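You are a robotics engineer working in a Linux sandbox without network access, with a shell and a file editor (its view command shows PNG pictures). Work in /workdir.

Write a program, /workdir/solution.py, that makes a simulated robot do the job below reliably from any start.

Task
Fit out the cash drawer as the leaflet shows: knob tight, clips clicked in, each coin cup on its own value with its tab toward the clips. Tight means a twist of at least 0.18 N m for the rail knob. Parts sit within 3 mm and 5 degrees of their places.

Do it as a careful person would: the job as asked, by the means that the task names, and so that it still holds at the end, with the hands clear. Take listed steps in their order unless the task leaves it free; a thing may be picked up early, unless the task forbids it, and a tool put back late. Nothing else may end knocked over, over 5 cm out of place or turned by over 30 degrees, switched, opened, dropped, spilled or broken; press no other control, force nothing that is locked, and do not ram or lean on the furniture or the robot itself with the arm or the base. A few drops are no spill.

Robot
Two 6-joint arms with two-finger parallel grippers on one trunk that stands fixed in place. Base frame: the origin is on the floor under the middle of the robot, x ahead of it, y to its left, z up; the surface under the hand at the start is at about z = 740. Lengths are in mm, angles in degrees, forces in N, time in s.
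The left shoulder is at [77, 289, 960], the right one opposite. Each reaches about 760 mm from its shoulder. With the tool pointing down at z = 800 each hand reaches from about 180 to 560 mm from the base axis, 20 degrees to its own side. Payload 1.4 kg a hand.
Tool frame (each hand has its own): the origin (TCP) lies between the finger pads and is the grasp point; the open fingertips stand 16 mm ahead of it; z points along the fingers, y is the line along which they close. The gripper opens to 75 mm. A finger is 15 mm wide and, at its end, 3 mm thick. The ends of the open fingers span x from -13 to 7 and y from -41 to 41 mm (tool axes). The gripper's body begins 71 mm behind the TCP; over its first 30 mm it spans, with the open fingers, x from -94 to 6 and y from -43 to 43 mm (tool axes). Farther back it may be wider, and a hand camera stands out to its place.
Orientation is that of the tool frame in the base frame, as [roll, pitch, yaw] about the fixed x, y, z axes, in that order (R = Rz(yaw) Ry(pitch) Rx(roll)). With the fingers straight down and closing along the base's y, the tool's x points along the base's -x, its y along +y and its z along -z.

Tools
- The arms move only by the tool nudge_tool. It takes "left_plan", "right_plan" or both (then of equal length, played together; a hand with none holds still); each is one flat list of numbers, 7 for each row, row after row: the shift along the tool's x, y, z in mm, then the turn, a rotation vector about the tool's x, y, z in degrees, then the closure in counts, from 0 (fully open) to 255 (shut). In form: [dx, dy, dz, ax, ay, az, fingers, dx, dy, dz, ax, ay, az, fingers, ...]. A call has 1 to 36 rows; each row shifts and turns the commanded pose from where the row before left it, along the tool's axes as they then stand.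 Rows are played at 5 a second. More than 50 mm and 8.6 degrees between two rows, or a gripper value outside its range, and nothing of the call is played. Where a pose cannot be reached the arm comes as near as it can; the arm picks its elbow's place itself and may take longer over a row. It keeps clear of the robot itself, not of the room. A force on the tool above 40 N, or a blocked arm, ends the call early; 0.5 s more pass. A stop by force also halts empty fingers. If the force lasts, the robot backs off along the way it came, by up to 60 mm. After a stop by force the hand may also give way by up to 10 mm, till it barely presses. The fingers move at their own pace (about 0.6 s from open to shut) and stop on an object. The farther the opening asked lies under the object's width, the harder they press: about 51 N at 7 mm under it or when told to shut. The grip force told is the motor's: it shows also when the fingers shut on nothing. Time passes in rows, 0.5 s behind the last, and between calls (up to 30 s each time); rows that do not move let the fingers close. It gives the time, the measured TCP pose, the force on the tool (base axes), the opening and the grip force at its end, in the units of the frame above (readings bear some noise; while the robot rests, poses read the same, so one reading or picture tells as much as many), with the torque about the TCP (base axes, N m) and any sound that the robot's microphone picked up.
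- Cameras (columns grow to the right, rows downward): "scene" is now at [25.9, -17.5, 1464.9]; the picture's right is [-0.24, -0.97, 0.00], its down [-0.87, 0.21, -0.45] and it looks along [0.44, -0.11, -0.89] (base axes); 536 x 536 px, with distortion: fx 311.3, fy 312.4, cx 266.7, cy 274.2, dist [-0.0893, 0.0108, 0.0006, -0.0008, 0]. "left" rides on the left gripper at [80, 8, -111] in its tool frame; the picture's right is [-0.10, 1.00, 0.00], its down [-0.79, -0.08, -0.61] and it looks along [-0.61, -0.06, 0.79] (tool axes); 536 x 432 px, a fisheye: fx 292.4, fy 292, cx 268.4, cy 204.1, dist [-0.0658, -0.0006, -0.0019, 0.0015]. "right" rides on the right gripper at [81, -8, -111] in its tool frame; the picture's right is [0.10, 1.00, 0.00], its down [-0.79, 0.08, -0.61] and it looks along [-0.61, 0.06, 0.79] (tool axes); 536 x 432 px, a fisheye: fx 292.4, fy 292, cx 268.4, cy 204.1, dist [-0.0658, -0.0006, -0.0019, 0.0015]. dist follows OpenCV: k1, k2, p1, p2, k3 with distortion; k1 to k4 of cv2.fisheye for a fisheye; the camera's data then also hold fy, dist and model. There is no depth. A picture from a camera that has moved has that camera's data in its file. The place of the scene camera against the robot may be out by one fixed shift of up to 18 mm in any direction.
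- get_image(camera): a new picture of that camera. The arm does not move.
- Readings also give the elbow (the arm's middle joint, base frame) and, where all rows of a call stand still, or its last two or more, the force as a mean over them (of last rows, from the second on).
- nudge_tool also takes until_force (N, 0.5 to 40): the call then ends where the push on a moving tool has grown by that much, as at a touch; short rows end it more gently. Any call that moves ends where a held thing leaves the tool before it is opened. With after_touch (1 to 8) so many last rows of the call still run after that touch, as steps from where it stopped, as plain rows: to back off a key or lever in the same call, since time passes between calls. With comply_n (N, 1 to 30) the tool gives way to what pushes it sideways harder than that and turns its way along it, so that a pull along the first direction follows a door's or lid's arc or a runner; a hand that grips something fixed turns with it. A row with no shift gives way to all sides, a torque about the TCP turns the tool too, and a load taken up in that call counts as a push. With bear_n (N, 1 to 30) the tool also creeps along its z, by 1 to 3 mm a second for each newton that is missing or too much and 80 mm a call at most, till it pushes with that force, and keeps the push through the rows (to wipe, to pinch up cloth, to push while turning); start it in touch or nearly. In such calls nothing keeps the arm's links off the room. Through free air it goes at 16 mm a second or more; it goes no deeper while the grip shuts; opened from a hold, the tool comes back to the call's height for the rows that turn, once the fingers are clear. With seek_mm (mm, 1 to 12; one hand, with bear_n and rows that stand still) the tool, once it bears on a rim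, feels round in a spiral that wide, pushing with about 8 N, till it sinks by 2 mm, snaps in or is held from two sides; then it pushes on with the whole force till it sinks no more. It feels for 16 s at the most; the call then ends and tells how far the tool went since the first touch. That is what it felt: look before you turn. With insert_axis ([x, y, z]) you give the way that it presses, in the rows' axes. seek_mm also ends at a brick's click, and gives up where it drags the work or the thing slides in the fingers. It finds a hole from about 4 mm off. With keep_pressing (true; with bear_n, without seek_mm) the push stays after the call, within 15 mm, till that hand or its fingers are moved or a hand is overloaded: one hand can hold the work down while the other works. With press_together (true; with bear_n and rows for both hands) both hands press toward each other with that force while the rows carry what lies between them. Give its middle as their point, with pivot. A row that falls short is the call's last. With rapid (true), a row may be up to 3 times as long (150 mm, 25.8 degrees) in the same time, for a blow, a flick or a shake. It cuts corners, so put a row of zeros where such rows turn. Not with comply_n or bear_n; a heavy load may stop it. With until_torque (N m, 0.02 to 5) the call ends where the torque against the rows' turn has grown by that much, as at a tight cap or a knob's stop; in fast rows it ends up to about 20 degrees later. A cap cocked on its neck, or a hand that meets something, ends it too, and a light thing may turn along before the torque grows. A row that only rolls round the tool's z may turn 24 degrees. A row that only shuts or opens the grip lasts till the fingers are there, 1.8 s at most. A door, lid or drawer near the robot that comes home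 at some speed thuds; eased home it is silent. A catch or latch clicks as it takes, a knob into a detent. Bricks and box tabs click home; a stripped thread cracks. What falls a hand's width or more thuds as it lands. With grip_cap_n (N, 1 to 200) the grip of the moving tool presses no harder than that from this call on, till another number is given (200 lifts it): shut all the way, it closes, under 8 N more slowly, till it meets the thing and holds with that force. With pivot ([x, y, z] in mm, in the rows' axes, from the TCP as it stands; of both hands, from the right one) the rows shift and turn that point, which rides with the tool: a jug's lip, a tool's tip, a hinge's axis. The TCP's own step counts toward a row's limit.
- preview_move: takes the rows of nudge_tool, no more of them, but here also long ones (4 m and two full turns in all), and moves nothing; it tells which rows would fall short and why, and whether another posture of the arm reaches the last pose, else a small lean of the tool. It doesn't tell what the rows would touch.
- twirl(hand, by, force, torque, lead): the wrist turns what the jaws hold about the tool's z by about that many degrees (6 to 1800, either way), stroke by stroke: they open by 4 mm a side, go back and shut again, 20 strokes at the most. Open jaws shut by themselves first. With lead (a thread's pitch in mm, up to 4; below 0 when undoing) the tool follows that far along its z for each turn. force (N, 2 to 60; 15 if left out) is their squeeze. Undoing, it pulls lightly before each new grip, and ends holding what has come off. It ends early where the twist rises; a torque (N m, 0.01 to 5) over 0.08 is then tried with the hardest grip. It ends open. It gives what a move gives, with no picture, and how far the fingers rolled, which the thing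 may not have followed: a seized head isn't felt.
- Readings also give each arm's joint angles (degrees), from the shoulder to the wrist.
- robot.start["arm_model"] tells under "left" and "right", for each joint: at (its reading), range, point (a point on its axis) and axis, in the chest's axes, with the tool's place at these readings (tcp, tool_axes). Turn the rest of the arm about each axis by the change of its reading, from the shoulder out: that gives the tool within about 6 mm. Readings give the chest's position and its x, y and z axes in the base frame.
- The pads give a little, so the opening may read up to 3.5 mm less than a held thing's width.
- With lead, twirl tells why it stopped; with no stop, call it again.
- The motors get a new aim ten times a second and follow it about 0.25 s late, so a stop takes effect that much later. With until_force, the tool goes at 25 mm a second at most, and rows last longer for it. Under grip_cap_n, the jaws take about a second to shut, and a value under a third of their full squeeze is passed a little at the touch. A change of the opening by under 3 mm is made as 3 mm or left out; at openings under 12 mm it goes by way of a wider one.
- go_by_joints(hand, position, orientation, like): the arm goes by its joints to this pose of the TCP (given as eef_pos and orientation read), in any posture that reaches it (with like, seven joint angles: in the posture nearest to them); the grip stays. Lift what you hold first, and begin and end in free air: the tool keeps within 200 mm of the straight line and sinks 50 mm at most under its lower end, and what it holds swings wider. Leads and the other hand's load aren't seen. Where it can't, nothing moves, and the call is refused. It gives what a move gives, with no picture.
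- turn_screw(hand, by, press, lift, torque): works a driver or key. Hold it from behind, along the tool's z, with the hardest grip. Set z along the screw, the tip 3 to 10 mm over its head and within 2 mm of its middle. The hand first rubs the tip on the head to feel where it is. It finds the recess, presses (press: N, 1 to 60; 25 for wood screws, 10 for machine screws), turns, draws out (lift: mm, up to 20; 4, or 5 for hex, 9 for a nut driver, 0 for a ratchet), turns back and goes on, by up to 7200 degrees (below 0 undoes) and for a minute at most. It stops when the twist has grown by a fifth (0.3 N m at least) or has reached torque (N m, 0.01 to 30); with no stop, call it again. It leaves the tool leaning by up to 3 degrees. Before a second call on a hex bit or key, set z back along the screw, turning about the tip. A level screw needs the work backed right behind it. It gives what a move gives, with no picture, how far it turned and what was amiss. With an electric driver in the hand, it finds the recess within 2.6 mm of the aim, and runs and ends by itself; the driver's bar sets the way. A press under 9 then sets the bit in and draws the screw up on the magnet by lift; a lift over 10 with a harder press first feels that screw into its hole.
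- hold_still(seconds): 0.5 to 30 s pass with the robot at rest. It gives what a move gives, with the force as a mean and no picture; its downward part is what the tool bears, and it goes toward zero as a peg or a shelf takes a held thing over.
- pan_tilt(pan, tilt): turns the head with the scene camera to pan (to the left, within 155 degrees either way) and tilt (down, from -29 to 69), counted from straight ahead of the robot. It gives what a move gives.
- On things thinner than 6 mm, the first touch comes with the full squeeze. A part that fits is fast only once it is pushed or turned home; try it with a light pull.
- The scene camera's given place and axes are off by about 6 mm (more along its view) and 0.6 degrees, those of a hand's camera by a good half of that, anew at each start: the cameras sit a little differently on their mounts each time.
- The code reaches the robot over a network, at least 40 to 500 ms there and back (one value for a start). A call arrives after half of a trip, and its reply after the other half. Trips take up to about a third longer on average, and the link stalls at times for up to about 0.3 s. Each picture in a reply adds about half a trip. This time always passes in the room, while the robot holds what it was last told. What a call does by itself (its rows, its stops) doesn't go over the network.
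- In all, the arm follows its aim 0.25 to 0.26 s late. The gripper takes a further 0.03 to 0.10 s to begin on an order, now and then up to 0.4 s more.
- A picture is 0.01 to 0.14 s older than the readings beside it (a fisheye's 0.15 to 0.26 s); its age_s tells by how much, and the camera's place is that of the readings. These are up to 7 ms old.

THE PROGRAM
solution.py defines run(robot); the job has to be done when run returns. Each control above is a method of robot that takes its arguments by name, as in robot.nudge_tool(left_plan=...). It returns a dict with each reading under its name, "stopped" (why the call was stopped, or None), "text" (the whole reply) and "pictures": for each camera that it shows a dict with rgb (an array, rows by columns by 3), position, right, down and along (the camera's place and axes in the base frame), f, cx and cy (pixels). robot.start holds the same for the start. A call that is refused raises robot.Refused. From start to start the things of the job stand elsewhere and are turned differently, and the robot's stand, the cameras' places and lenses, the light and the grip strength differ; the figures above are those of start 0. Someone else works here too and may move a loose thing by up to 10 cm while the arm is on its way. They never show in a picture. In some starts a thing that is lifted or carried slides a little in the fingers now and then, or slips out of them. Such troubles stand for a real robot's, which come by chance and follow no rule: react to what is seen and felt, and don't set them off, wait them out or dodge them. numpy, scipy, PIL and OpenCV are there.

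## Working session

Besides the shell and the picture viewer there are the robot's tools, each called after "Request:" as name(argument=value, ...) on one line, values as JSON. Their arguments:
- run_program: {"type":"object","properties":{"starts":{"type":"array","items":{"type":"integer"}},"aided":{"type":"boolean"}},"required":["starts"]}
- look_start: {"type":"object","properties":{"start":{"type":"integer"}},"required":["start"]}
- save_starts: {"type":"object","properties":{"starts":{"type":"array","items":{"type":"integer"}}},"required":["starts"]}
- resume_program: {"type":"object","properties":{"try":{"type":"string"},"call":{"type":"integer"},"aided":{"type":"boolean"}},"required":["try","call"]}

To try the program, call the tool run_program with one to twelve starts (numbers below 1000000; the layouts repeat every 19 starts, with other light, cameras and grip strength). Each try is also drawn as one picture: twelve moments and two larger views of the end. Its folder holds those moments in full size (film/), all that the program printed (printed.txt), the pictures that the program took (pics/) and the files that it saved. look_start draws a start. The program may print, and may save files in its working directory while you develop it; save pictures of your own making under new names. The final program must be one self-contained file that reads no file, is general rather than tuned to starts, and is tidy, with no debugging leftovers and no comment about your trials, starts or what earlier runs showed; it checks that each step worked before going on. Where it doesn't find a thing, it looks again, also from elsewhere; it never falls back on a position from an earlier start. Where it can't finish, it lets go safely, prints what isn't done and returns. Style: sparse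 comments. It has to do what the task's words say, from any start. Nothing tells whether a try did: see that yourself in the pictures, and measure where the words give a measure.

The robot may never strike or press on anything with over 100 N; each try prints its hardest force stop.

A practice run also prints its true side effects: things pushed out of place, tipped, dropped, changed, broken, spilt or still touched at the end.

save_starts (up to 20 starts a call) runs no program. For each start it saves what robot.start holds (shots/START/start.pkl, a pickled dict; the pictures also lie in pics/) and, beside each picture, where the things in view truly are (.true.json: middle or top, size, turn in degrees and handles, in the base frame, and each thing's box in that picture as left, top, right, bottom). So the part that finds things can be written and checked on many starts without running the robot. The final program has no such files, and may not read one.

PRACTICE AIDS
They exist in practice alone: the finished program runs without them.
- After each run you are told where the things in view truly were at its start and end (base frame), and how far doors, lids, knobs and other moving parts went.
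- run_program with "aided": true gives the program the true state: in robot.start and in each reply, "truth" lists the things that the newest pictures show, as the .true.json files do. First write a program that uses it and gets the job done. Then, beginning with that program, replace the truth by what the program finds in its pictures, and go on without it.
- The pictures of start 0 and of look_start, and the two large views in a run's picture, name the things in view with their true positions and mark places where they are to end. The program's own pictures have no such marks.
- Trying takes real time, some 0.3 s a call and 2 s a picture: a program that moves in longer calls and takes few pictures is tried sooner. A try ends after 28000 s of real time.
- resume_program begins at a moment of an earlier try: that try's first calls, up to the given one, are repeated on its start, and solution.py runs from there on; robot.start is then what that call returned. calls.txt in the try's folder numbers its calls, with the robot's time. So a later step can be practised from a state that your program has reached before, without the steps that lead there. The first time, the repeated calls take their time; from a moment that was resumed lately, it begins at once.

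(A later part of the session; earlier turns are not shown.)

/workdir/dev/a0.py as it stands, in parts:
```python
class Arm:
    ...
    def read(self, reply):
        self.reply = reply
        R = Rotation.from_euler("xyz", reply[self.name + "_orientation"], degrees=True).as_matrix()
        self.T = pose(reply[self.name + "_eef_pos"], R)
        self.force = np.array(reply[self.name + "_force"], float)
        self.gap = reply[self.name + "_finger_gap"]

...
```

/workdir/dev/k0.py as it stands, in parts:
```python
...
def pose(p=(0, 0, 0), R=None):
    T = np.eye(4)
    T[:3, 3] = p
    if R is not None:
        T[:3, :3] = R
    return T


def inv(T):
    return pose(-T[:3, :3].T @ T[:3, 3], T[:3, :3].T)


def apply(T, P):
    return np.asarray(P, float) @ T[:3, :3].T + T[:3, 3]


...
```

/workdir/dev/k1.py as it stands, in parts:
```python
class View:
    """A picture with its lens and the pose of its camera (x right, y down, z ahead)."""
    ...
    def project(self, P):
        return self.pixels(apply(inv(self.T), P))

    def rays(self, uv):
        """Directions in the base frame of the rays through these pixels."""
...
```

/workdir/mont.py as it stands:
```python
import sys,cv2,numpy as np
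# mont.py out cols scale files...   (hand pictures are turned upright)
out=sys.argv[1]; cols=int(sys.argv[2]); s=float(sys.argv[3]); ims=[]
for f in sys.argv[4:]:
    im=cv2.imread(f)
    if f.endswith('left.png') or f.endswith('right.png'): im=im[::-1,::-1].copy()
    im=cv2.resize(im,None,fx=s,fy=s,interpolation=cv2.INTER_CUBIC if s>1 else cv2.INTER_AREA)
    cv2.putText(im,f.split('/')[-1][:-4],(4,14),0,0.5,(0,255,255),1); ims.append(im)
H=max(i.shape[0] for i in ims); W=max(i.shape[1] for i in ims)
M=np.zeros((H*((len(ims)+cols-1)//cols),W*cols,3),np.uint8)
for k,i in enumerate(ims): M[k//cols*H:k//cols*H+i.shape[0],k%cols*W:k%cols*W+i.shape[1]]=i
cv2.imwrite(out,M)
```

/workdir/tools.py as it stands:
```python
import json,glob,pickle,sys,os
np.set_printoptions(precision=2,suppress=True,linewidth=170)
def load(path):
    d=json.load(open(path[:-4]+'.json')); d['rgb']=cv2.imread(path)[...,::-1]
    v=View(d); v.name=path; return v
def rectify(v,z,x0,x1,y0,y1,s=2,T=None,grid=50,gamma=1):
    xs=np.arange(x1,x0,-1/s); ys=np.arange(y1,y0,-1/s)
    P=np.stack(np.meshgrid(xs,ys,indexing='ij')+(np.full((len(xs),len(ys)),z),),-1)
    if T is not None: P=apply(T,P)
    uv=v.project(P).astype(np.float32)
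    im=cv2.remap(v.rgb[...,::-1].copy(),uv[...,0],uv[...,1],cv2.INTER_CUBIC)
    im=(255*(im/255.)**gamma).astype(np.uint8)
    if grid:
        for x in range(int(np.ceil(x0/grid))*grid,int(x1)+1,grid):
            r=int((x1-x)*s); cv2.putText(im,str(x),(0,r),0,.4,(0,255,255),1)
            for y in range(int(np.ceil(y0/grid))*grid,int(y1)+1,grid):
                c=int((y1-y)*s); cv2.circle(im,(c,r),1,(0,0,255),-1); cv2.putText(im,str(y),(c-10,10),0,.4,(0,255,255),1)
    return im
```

View /workdir/v/a.png

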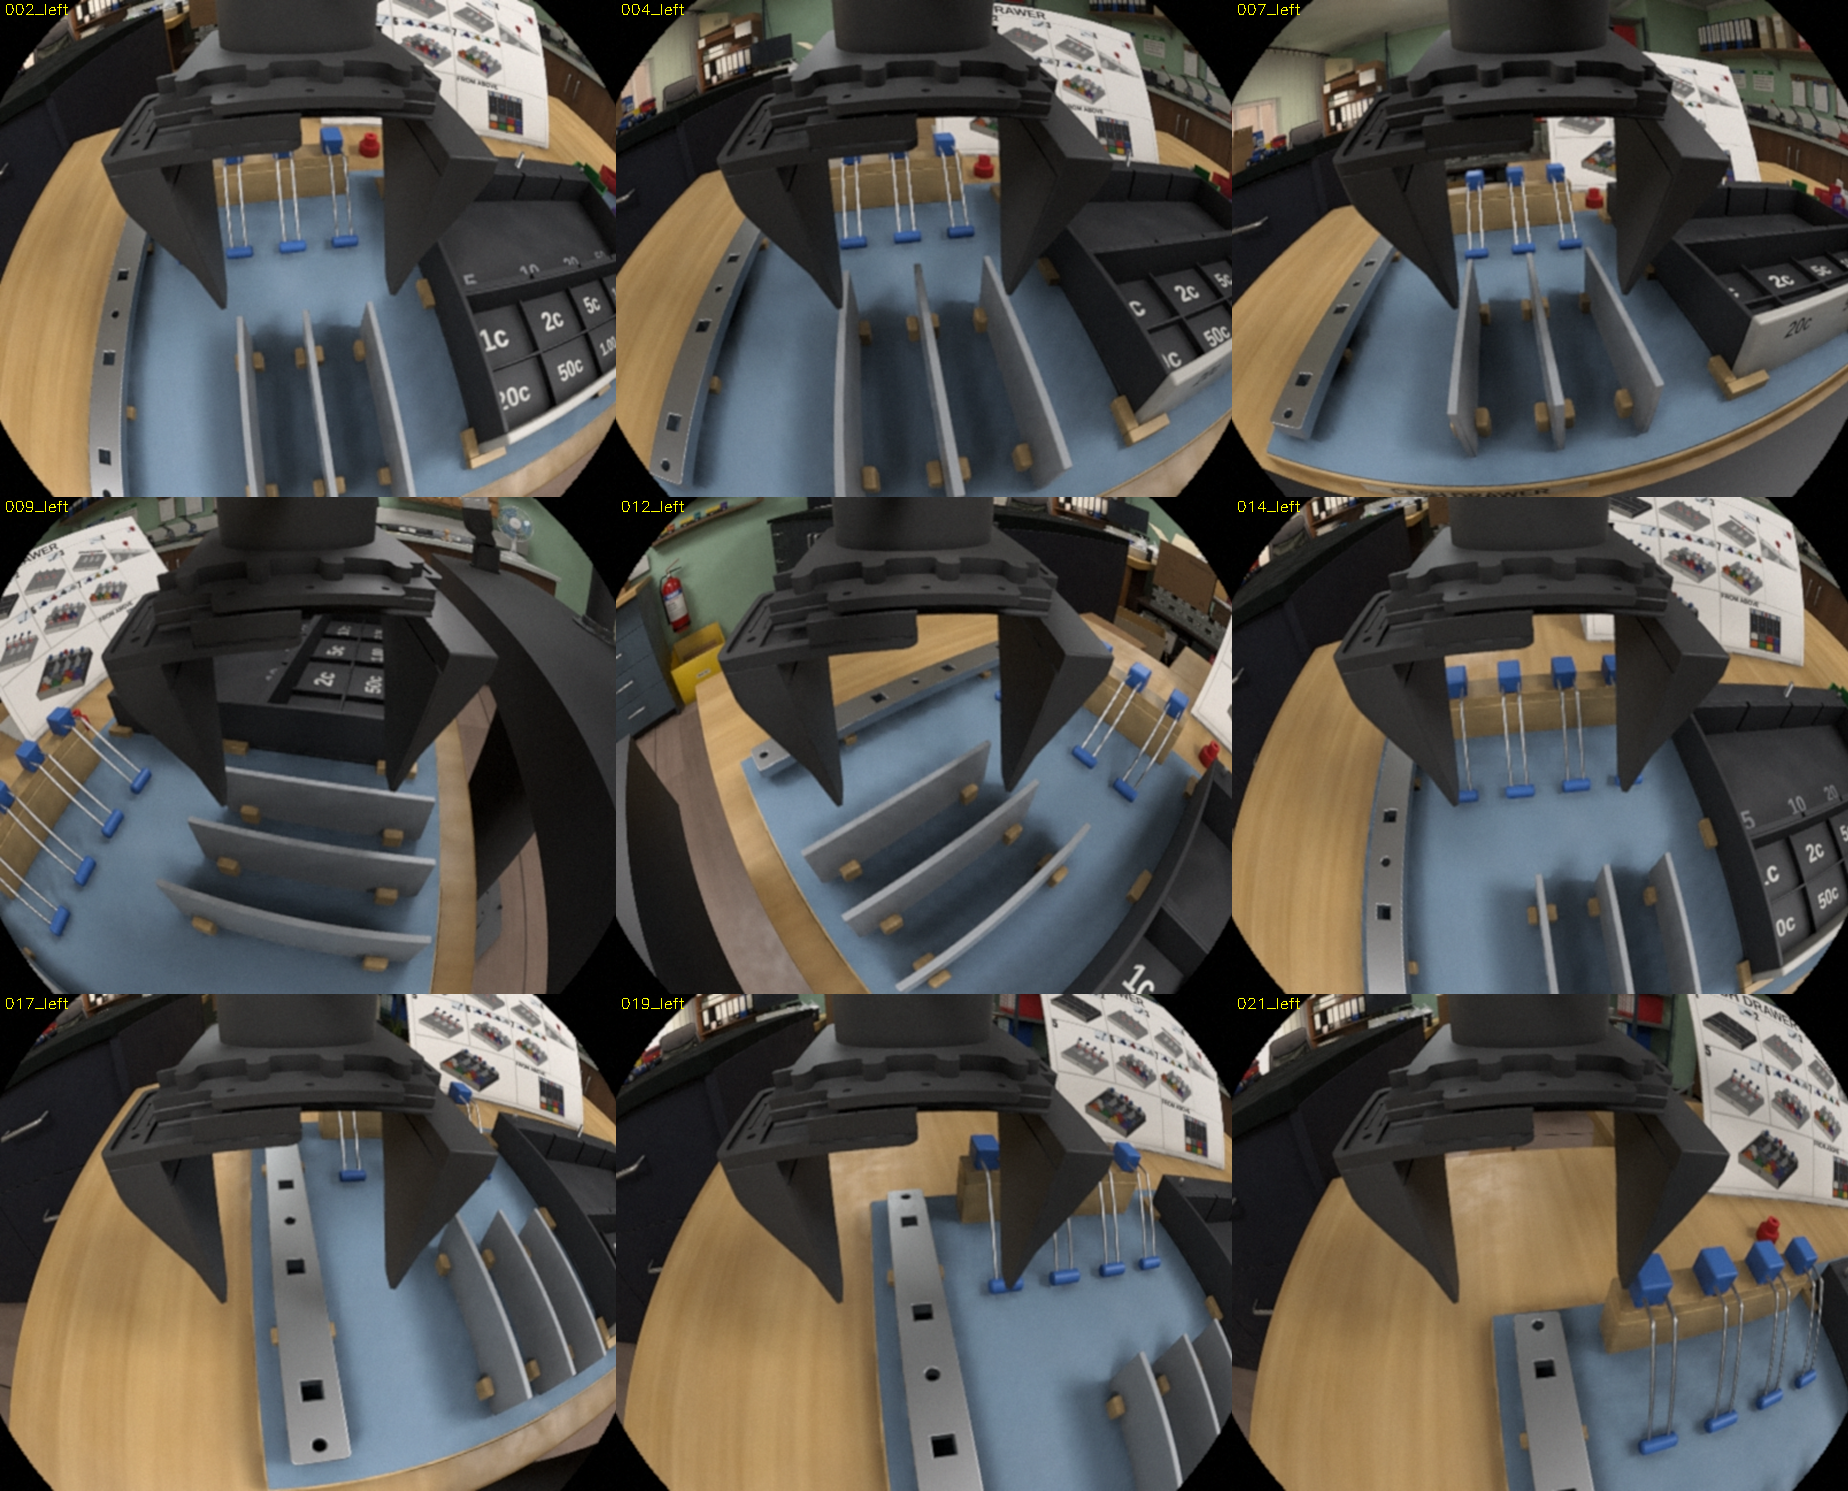

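View /workdir/v/b.png

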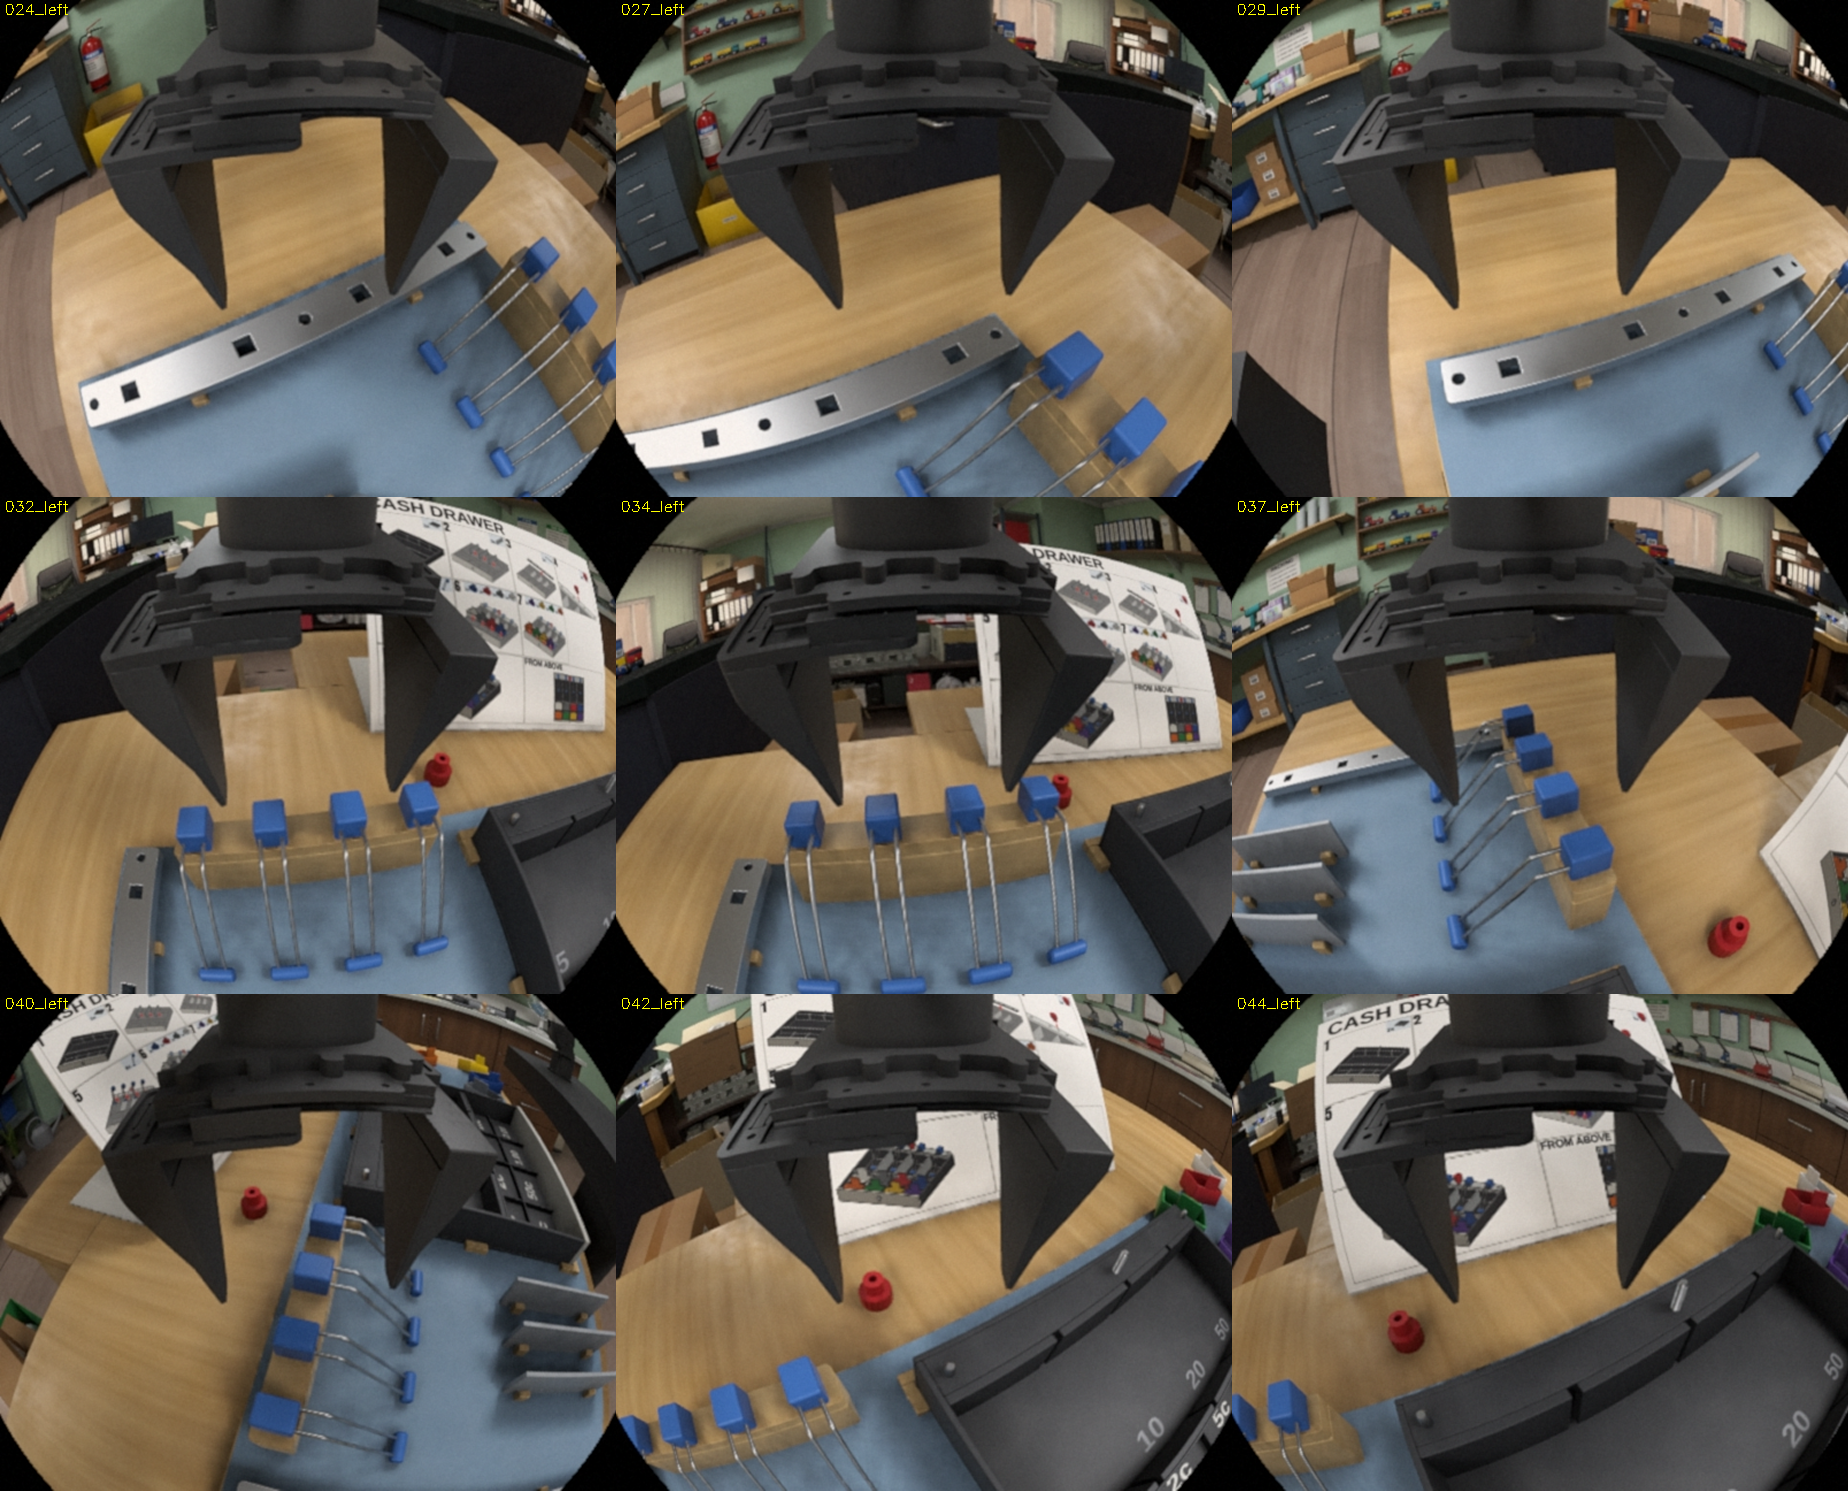

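View /workdir/v/c.png

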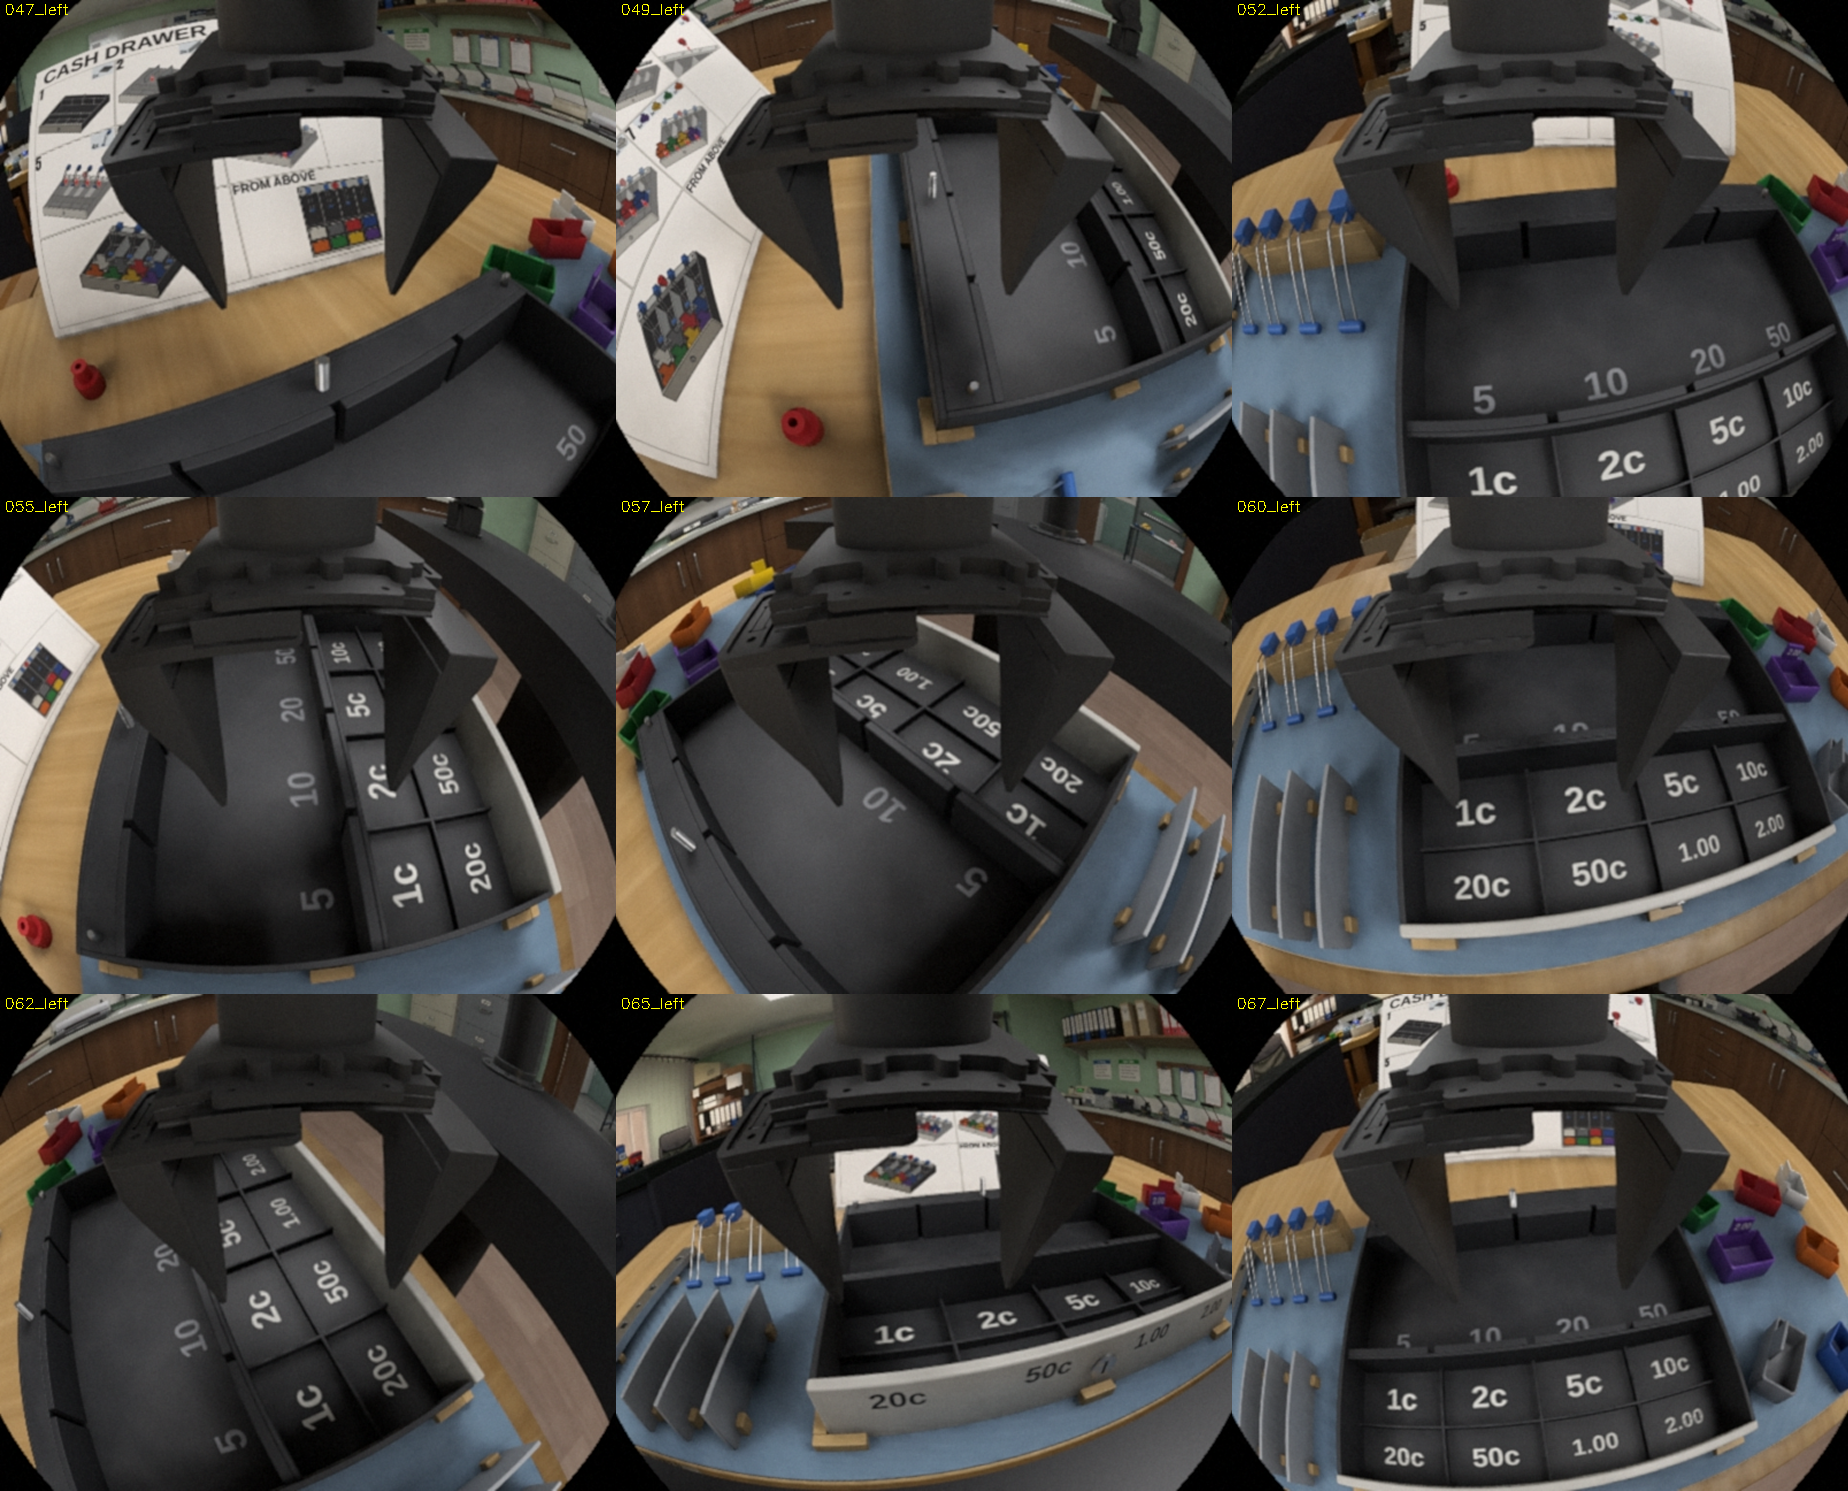

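```bash
cd /workdir; P=runs/004_start12/pics; python3 mont.py v/a.png 3 1.0 $P/{104,107,111}_left.png $P/{116,118,123,126,128,135}_right.png
```

```text
(no output)
```

View /workdir/v/a.png

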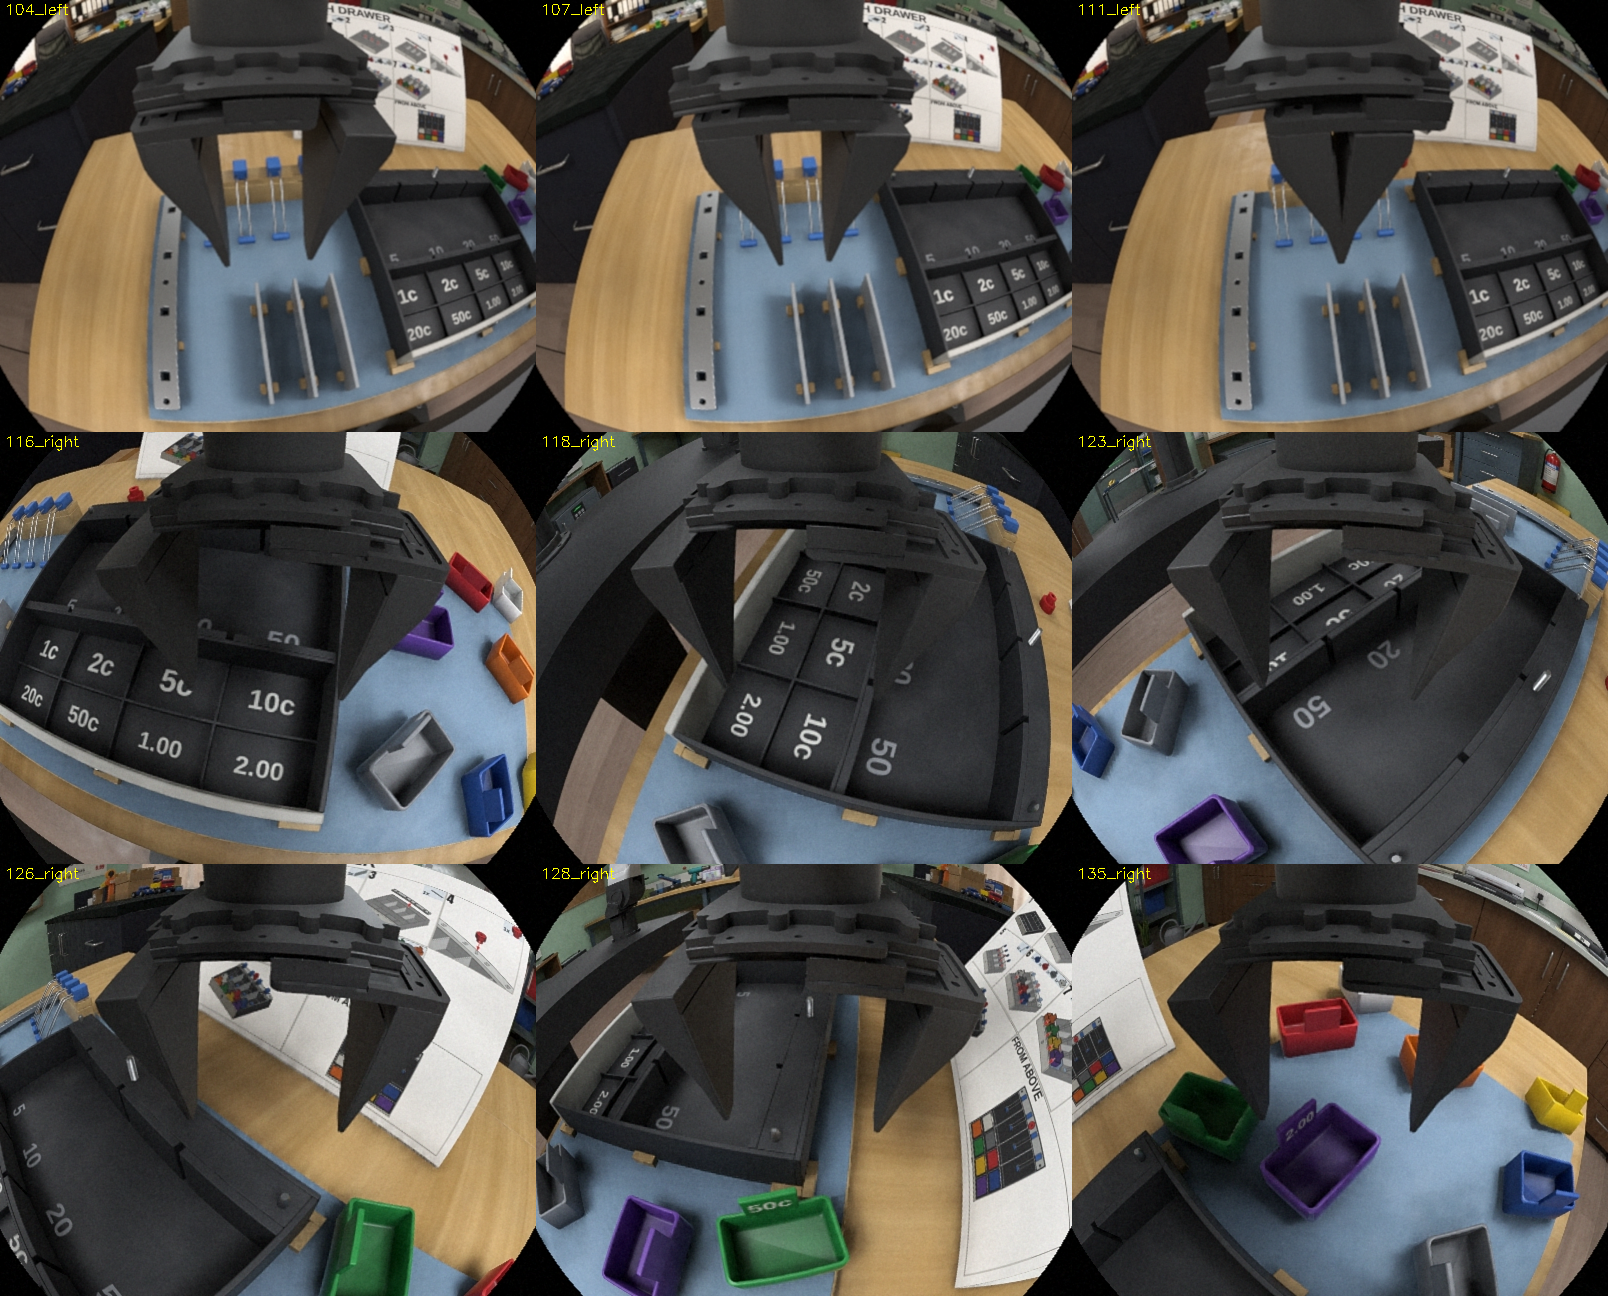

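```bash
cd /workdir; fc-list 2>/dev/null | head; find / \( -name "*.ttf" -o -name "*.otf" \) 2>/dev/null | head; cat > zoom.py <<'E'
import sys,cv2,numpy as np
def zoom(f,x0,y0,x1,y1,s,gamma=0.6,tick=20,flip=True):
    im=cv2.imread(f); H,W=im.shape[:2]
    im=cv2.resize(im[y0:y1,x0:x1],None,fx=s,fy=s,interpolation=cv2.INTER_CUBIC)
    im=(255*(im/255.)**gamma).astype(np.uint8)
    if flip: im=im[::-1,::-1].copy()
    h,w=im.shape[:2]
    for x in range(-(-x0//tick)*tick,x1,tick):
        c=int((x-x0+.5)*s); c=w-1-c if flip else c
        cv2.putText(im,str(x),(c-12,10),0,.36,(0,255,255),1)
        for y in range(-(-y0//tick)*tick,y1,tick):
            r=int((y-y0+.5)*s); r=h-1-r if flip else r
            cv2.circle(im,(c,r),1,(0,0,255),-1); cv2.putText(im,str(y),(0,r+4),0,.36,(0,255,255),1)
    return im
def tile(ims,cols):
    H=max(i.shape[0] for i in ims); W=max(i.shape[1] for i in ims)
    M=np.zeros((H*((len(ims)+cols-1)//cols),W*cols,3),np.uint8)
    for k,i in enumerate(ims): M[k//cols*H:k//cols*H+i.shape[0],k%cols*W:k%cols*W+i.shape[1]]=i
    return M
E
python3 -c "
from zoom import *
P='runs/004_start12/pics/'
cv2.imwrite('v/a.png',tile([zoom(P+'029_left.png',90,150,460,432,2.4),zoom(P+'102_left.png',90,150,460,432,2.4),zoom(P+'107_left.png',90,150,460,432,2.4),zoom(P+'111_left.png',90,150,460,432,2.4)],2))"
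```

```text
(no output)
```

View /workdir/v/a.png

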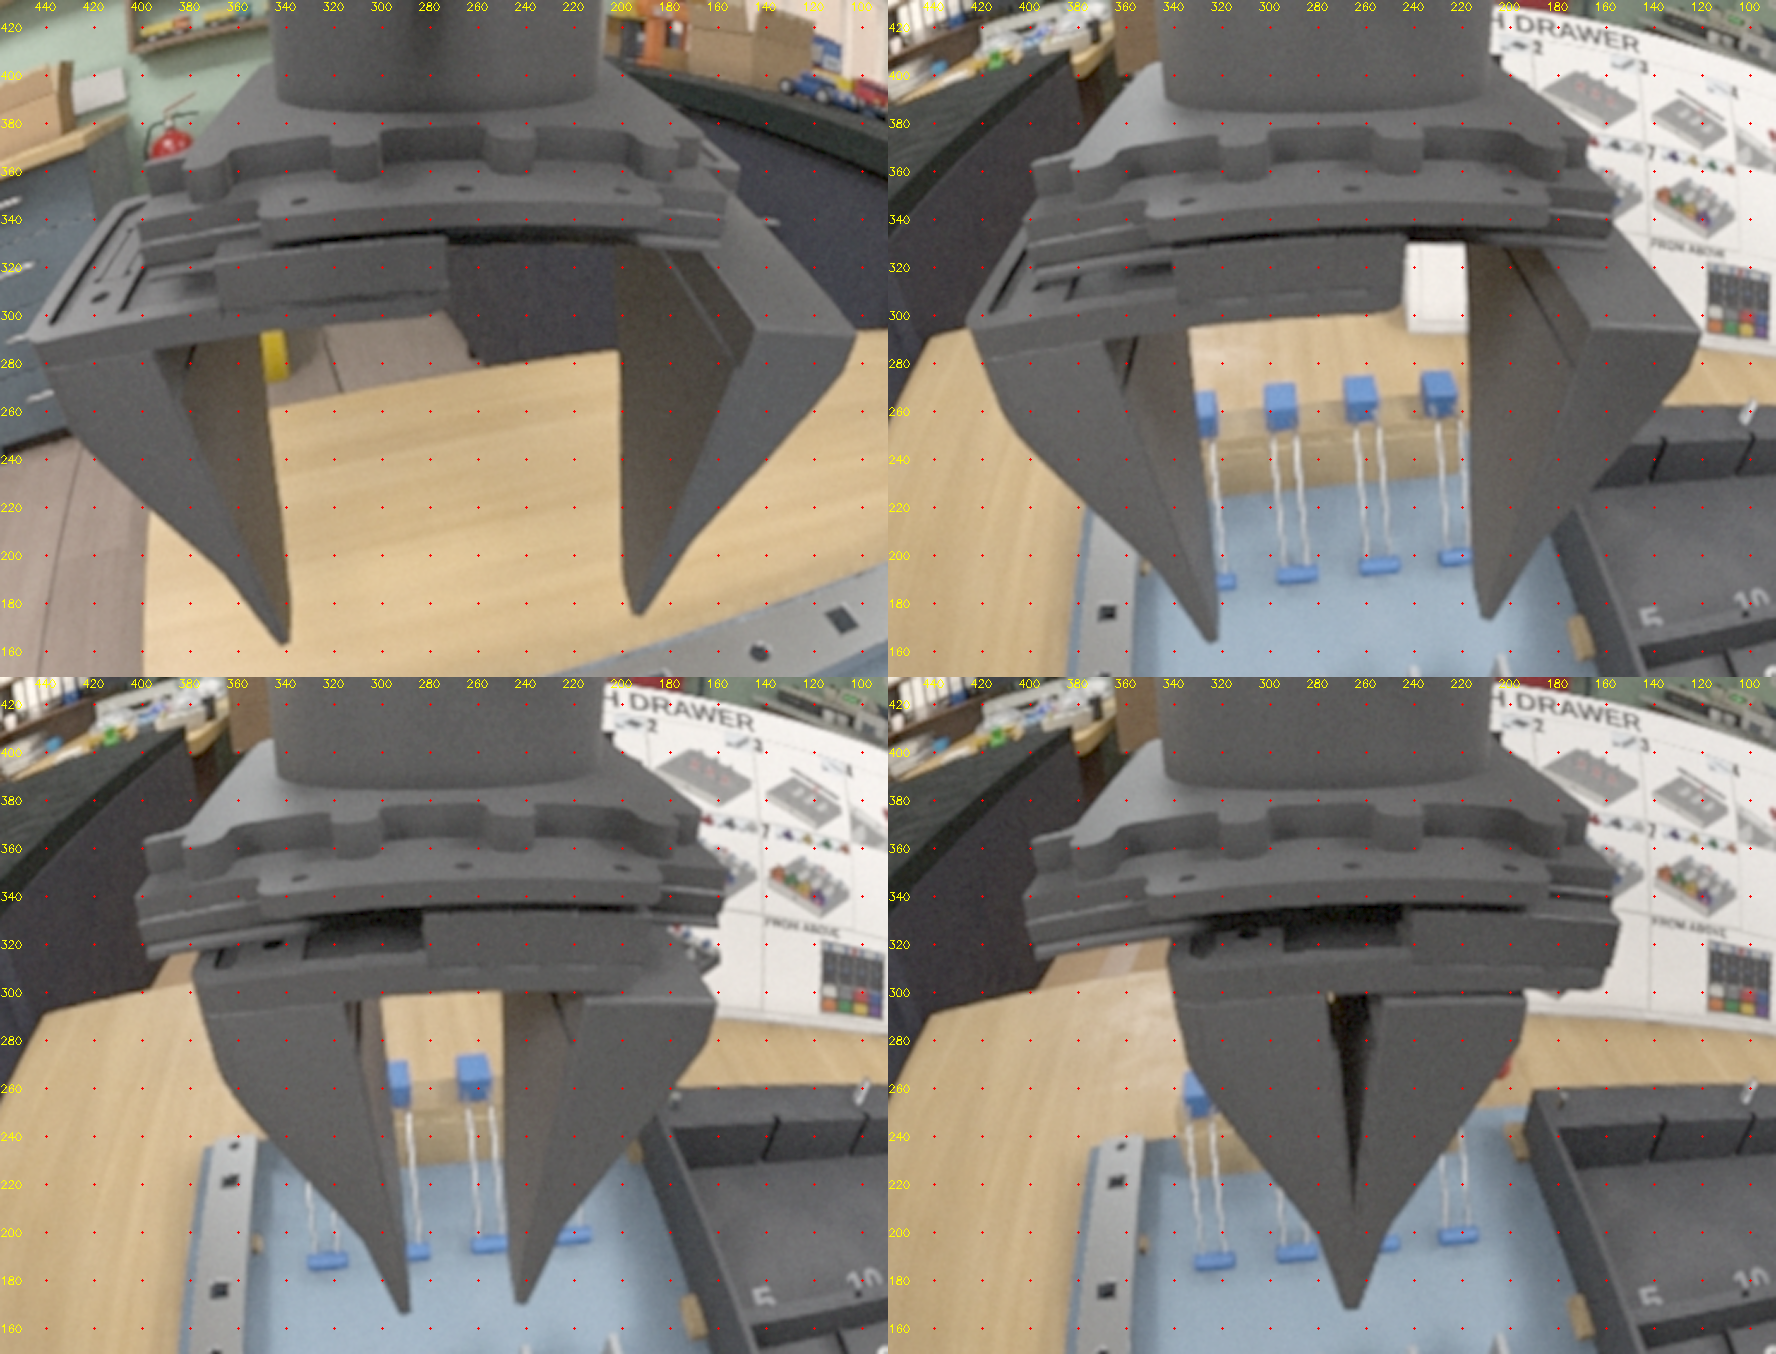

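```bash
cd /workdir; cat > t.py <<'E'
for f in ['dev/k0.py','dev/k1.py','tools.py']: exec(open(f).read())
st=pickle.load(open('shots/12/start.pkl','rb'))
v=View(st['pictures']['left']); T=pose(st['left_eef_pos'],Rotation.from_euler('xyz',st['left_orientation'],degrees=True).as_matrix())
v.T=inv(T)@v.T; print(v.T)
def tri(obs,sg):
    A=np.zeros((3,3));b=np.zeros(3)
    for g,uv in obs:
        d=v.rays(np.array(uv,float)); o=v.T[:3,3]-[0,sg*g/2,0]; M=np.eye(3)-np.outer(d,d); A+=M; b+=M@o
    p=np.linalg.solve(A,b); print(p,[ (v.project(p+[0,sg*g/2,0])-uv).round(1) for g,uv in obs])
G=[75,57,22.1,0]
tri(list(zip(G,[(341,163),(323.5,164.5),(290.5,167),(267,168)])),1)
tri(list(zip(G,[(448,291),(426,295),(378,303),(341,303)])),1)
tri(list(zip(G,[(395,286),(368,290),(315,297),(274,299)])),1)
tri(list(zip(G,[(350,293),(333,295),(300,298)])),1)
tri(list(zip(G,[(363,198),(344,197),(307,198),(279,198)])),1)
tri(list(zip(G,[(427,255),(409,258),(366,264),(333,267)])),1)
tri(list(zip(G,[(193,175),(210,173.5),(241,170.5),(263,168)])),-1)
tri(list(zip(G,[(103,293),(121,296),(161,298),(193,298)])),-1)
tri(list(zip(G,[(144,297),(166,298),(214,298),(253,299)])),-1)
tri(list(zip(G,[(202,325),(218,325),(250,325)])),-1)
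tri(list(zip(G,[(201,260),(217,260),(249,260)])),-1)
tri(list(zip(G,[(199,190),(215,190),(246,190)])),-1)
# finger tip pixels in all starts
from zoom import *
ims=[]
for s in range(0,19,2):
    for side in ['left','right']:
        st=pickle.load(open(f'shots/{s}/start.pkl','rb')); v=View(st['pictures'][side]); T=pose(st[side+'_eef_pos'],Rotation.from_euler('xyz',st[side+'_orientation'],degrees=True).as_matrix())
        im=v.rgb[...,::-1].copy(); im=cv2.resize(im,None,fx=3,fy=3,interpolation=cv2.INTER_CUBIC)
        for p in [(7,37.5,16),(7,40.5,16),(7,-37.5,16),(7,-40.5,16)]:
            u=(v.project(apply(T,p))+.5)*3; cv2.circle(im,tuple(u.astype(int).tolist()),1,(0,0,255),-1)
        ims.append(im[450:620,500:1100][::-1,::-1])
cv2.imwrite('v/a.png',tile(ims[:14],2))
E
python3 t.py
```

```text
[[  -0.1    -0.79   -0.61   81.14]
 [   1.     -0.08   -0.06    8.31]
 [  -0.     -0.61    0.79 -110.93]
 [   0.      0.      0.      1.  ]]
[ 6.48  0.58 15.52] [array([0. , 0.1]), array([ 0.3, -0.3]), array([-1. , -0.3]), array([0.6, 0.5])]
[  6.84  22.6  -66.97] [array([ 0.1, -2.8]), array([ 0.2, -1.6]), array([-1.1, -0.1]), array([0.7, 4.9])]
[  8.03   3.22 -62.52] [array([ 0.2, -0.2]), array([0.7, 0. ]), array([-2.4, -0.3]), array([1.5, 0.5])]
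[-46.24   1.05 -26.82] [array([-0.1, -0.1]), array([ 0.2, -0.1]), array([-0.1,  0.1])]
[ 4.24  5.87 -9.47] [array([ 0.4, -3.3]), array([ 0.2, -0.9]), array([-1.7,  1.2]), array([1.1, 3.1])]
[  2.49  23.45 -47.49] [array([ 1.1, -0.4]), array([-0.9, -0.1]), array([-1.5,  0. ]), array([1.3, 0.5])]
[ 4.9  -2.09 18.81] [array([0.4, 0.1]), array([-0.7, -0.1]), array([ 0.6, -0.3]), array([-0.2,  0.3])]
[  6.11 -23.8  -60.13] [array([-0.3,  0.5]), array([-0.1, -0.8]), array([ 1.1, -0.3]), array([-0.7,  0.5])]
[  7.19  -4.2  -60.97] [array([-0.8,  0. ]), array([0.1, 0.1]), array([2.4, 0.8]), array([-1.6, -1. ])]
[-54.52  -3.71 -37.07] [array([ 0.1, -0.1]), array([-0.1,  0.2]), array([ 0., -0.])]
[-32.47  -2.07  -8.9 ] [array([0.1, 0.9]), array([-0.1,  0.3]), array([ 0. , -1.2])]
[-5.87 -1.21 18.23] [array([0.2, 1.9]), array([-0.3,  0.4]), array([ 0.1, -2.4])]
```

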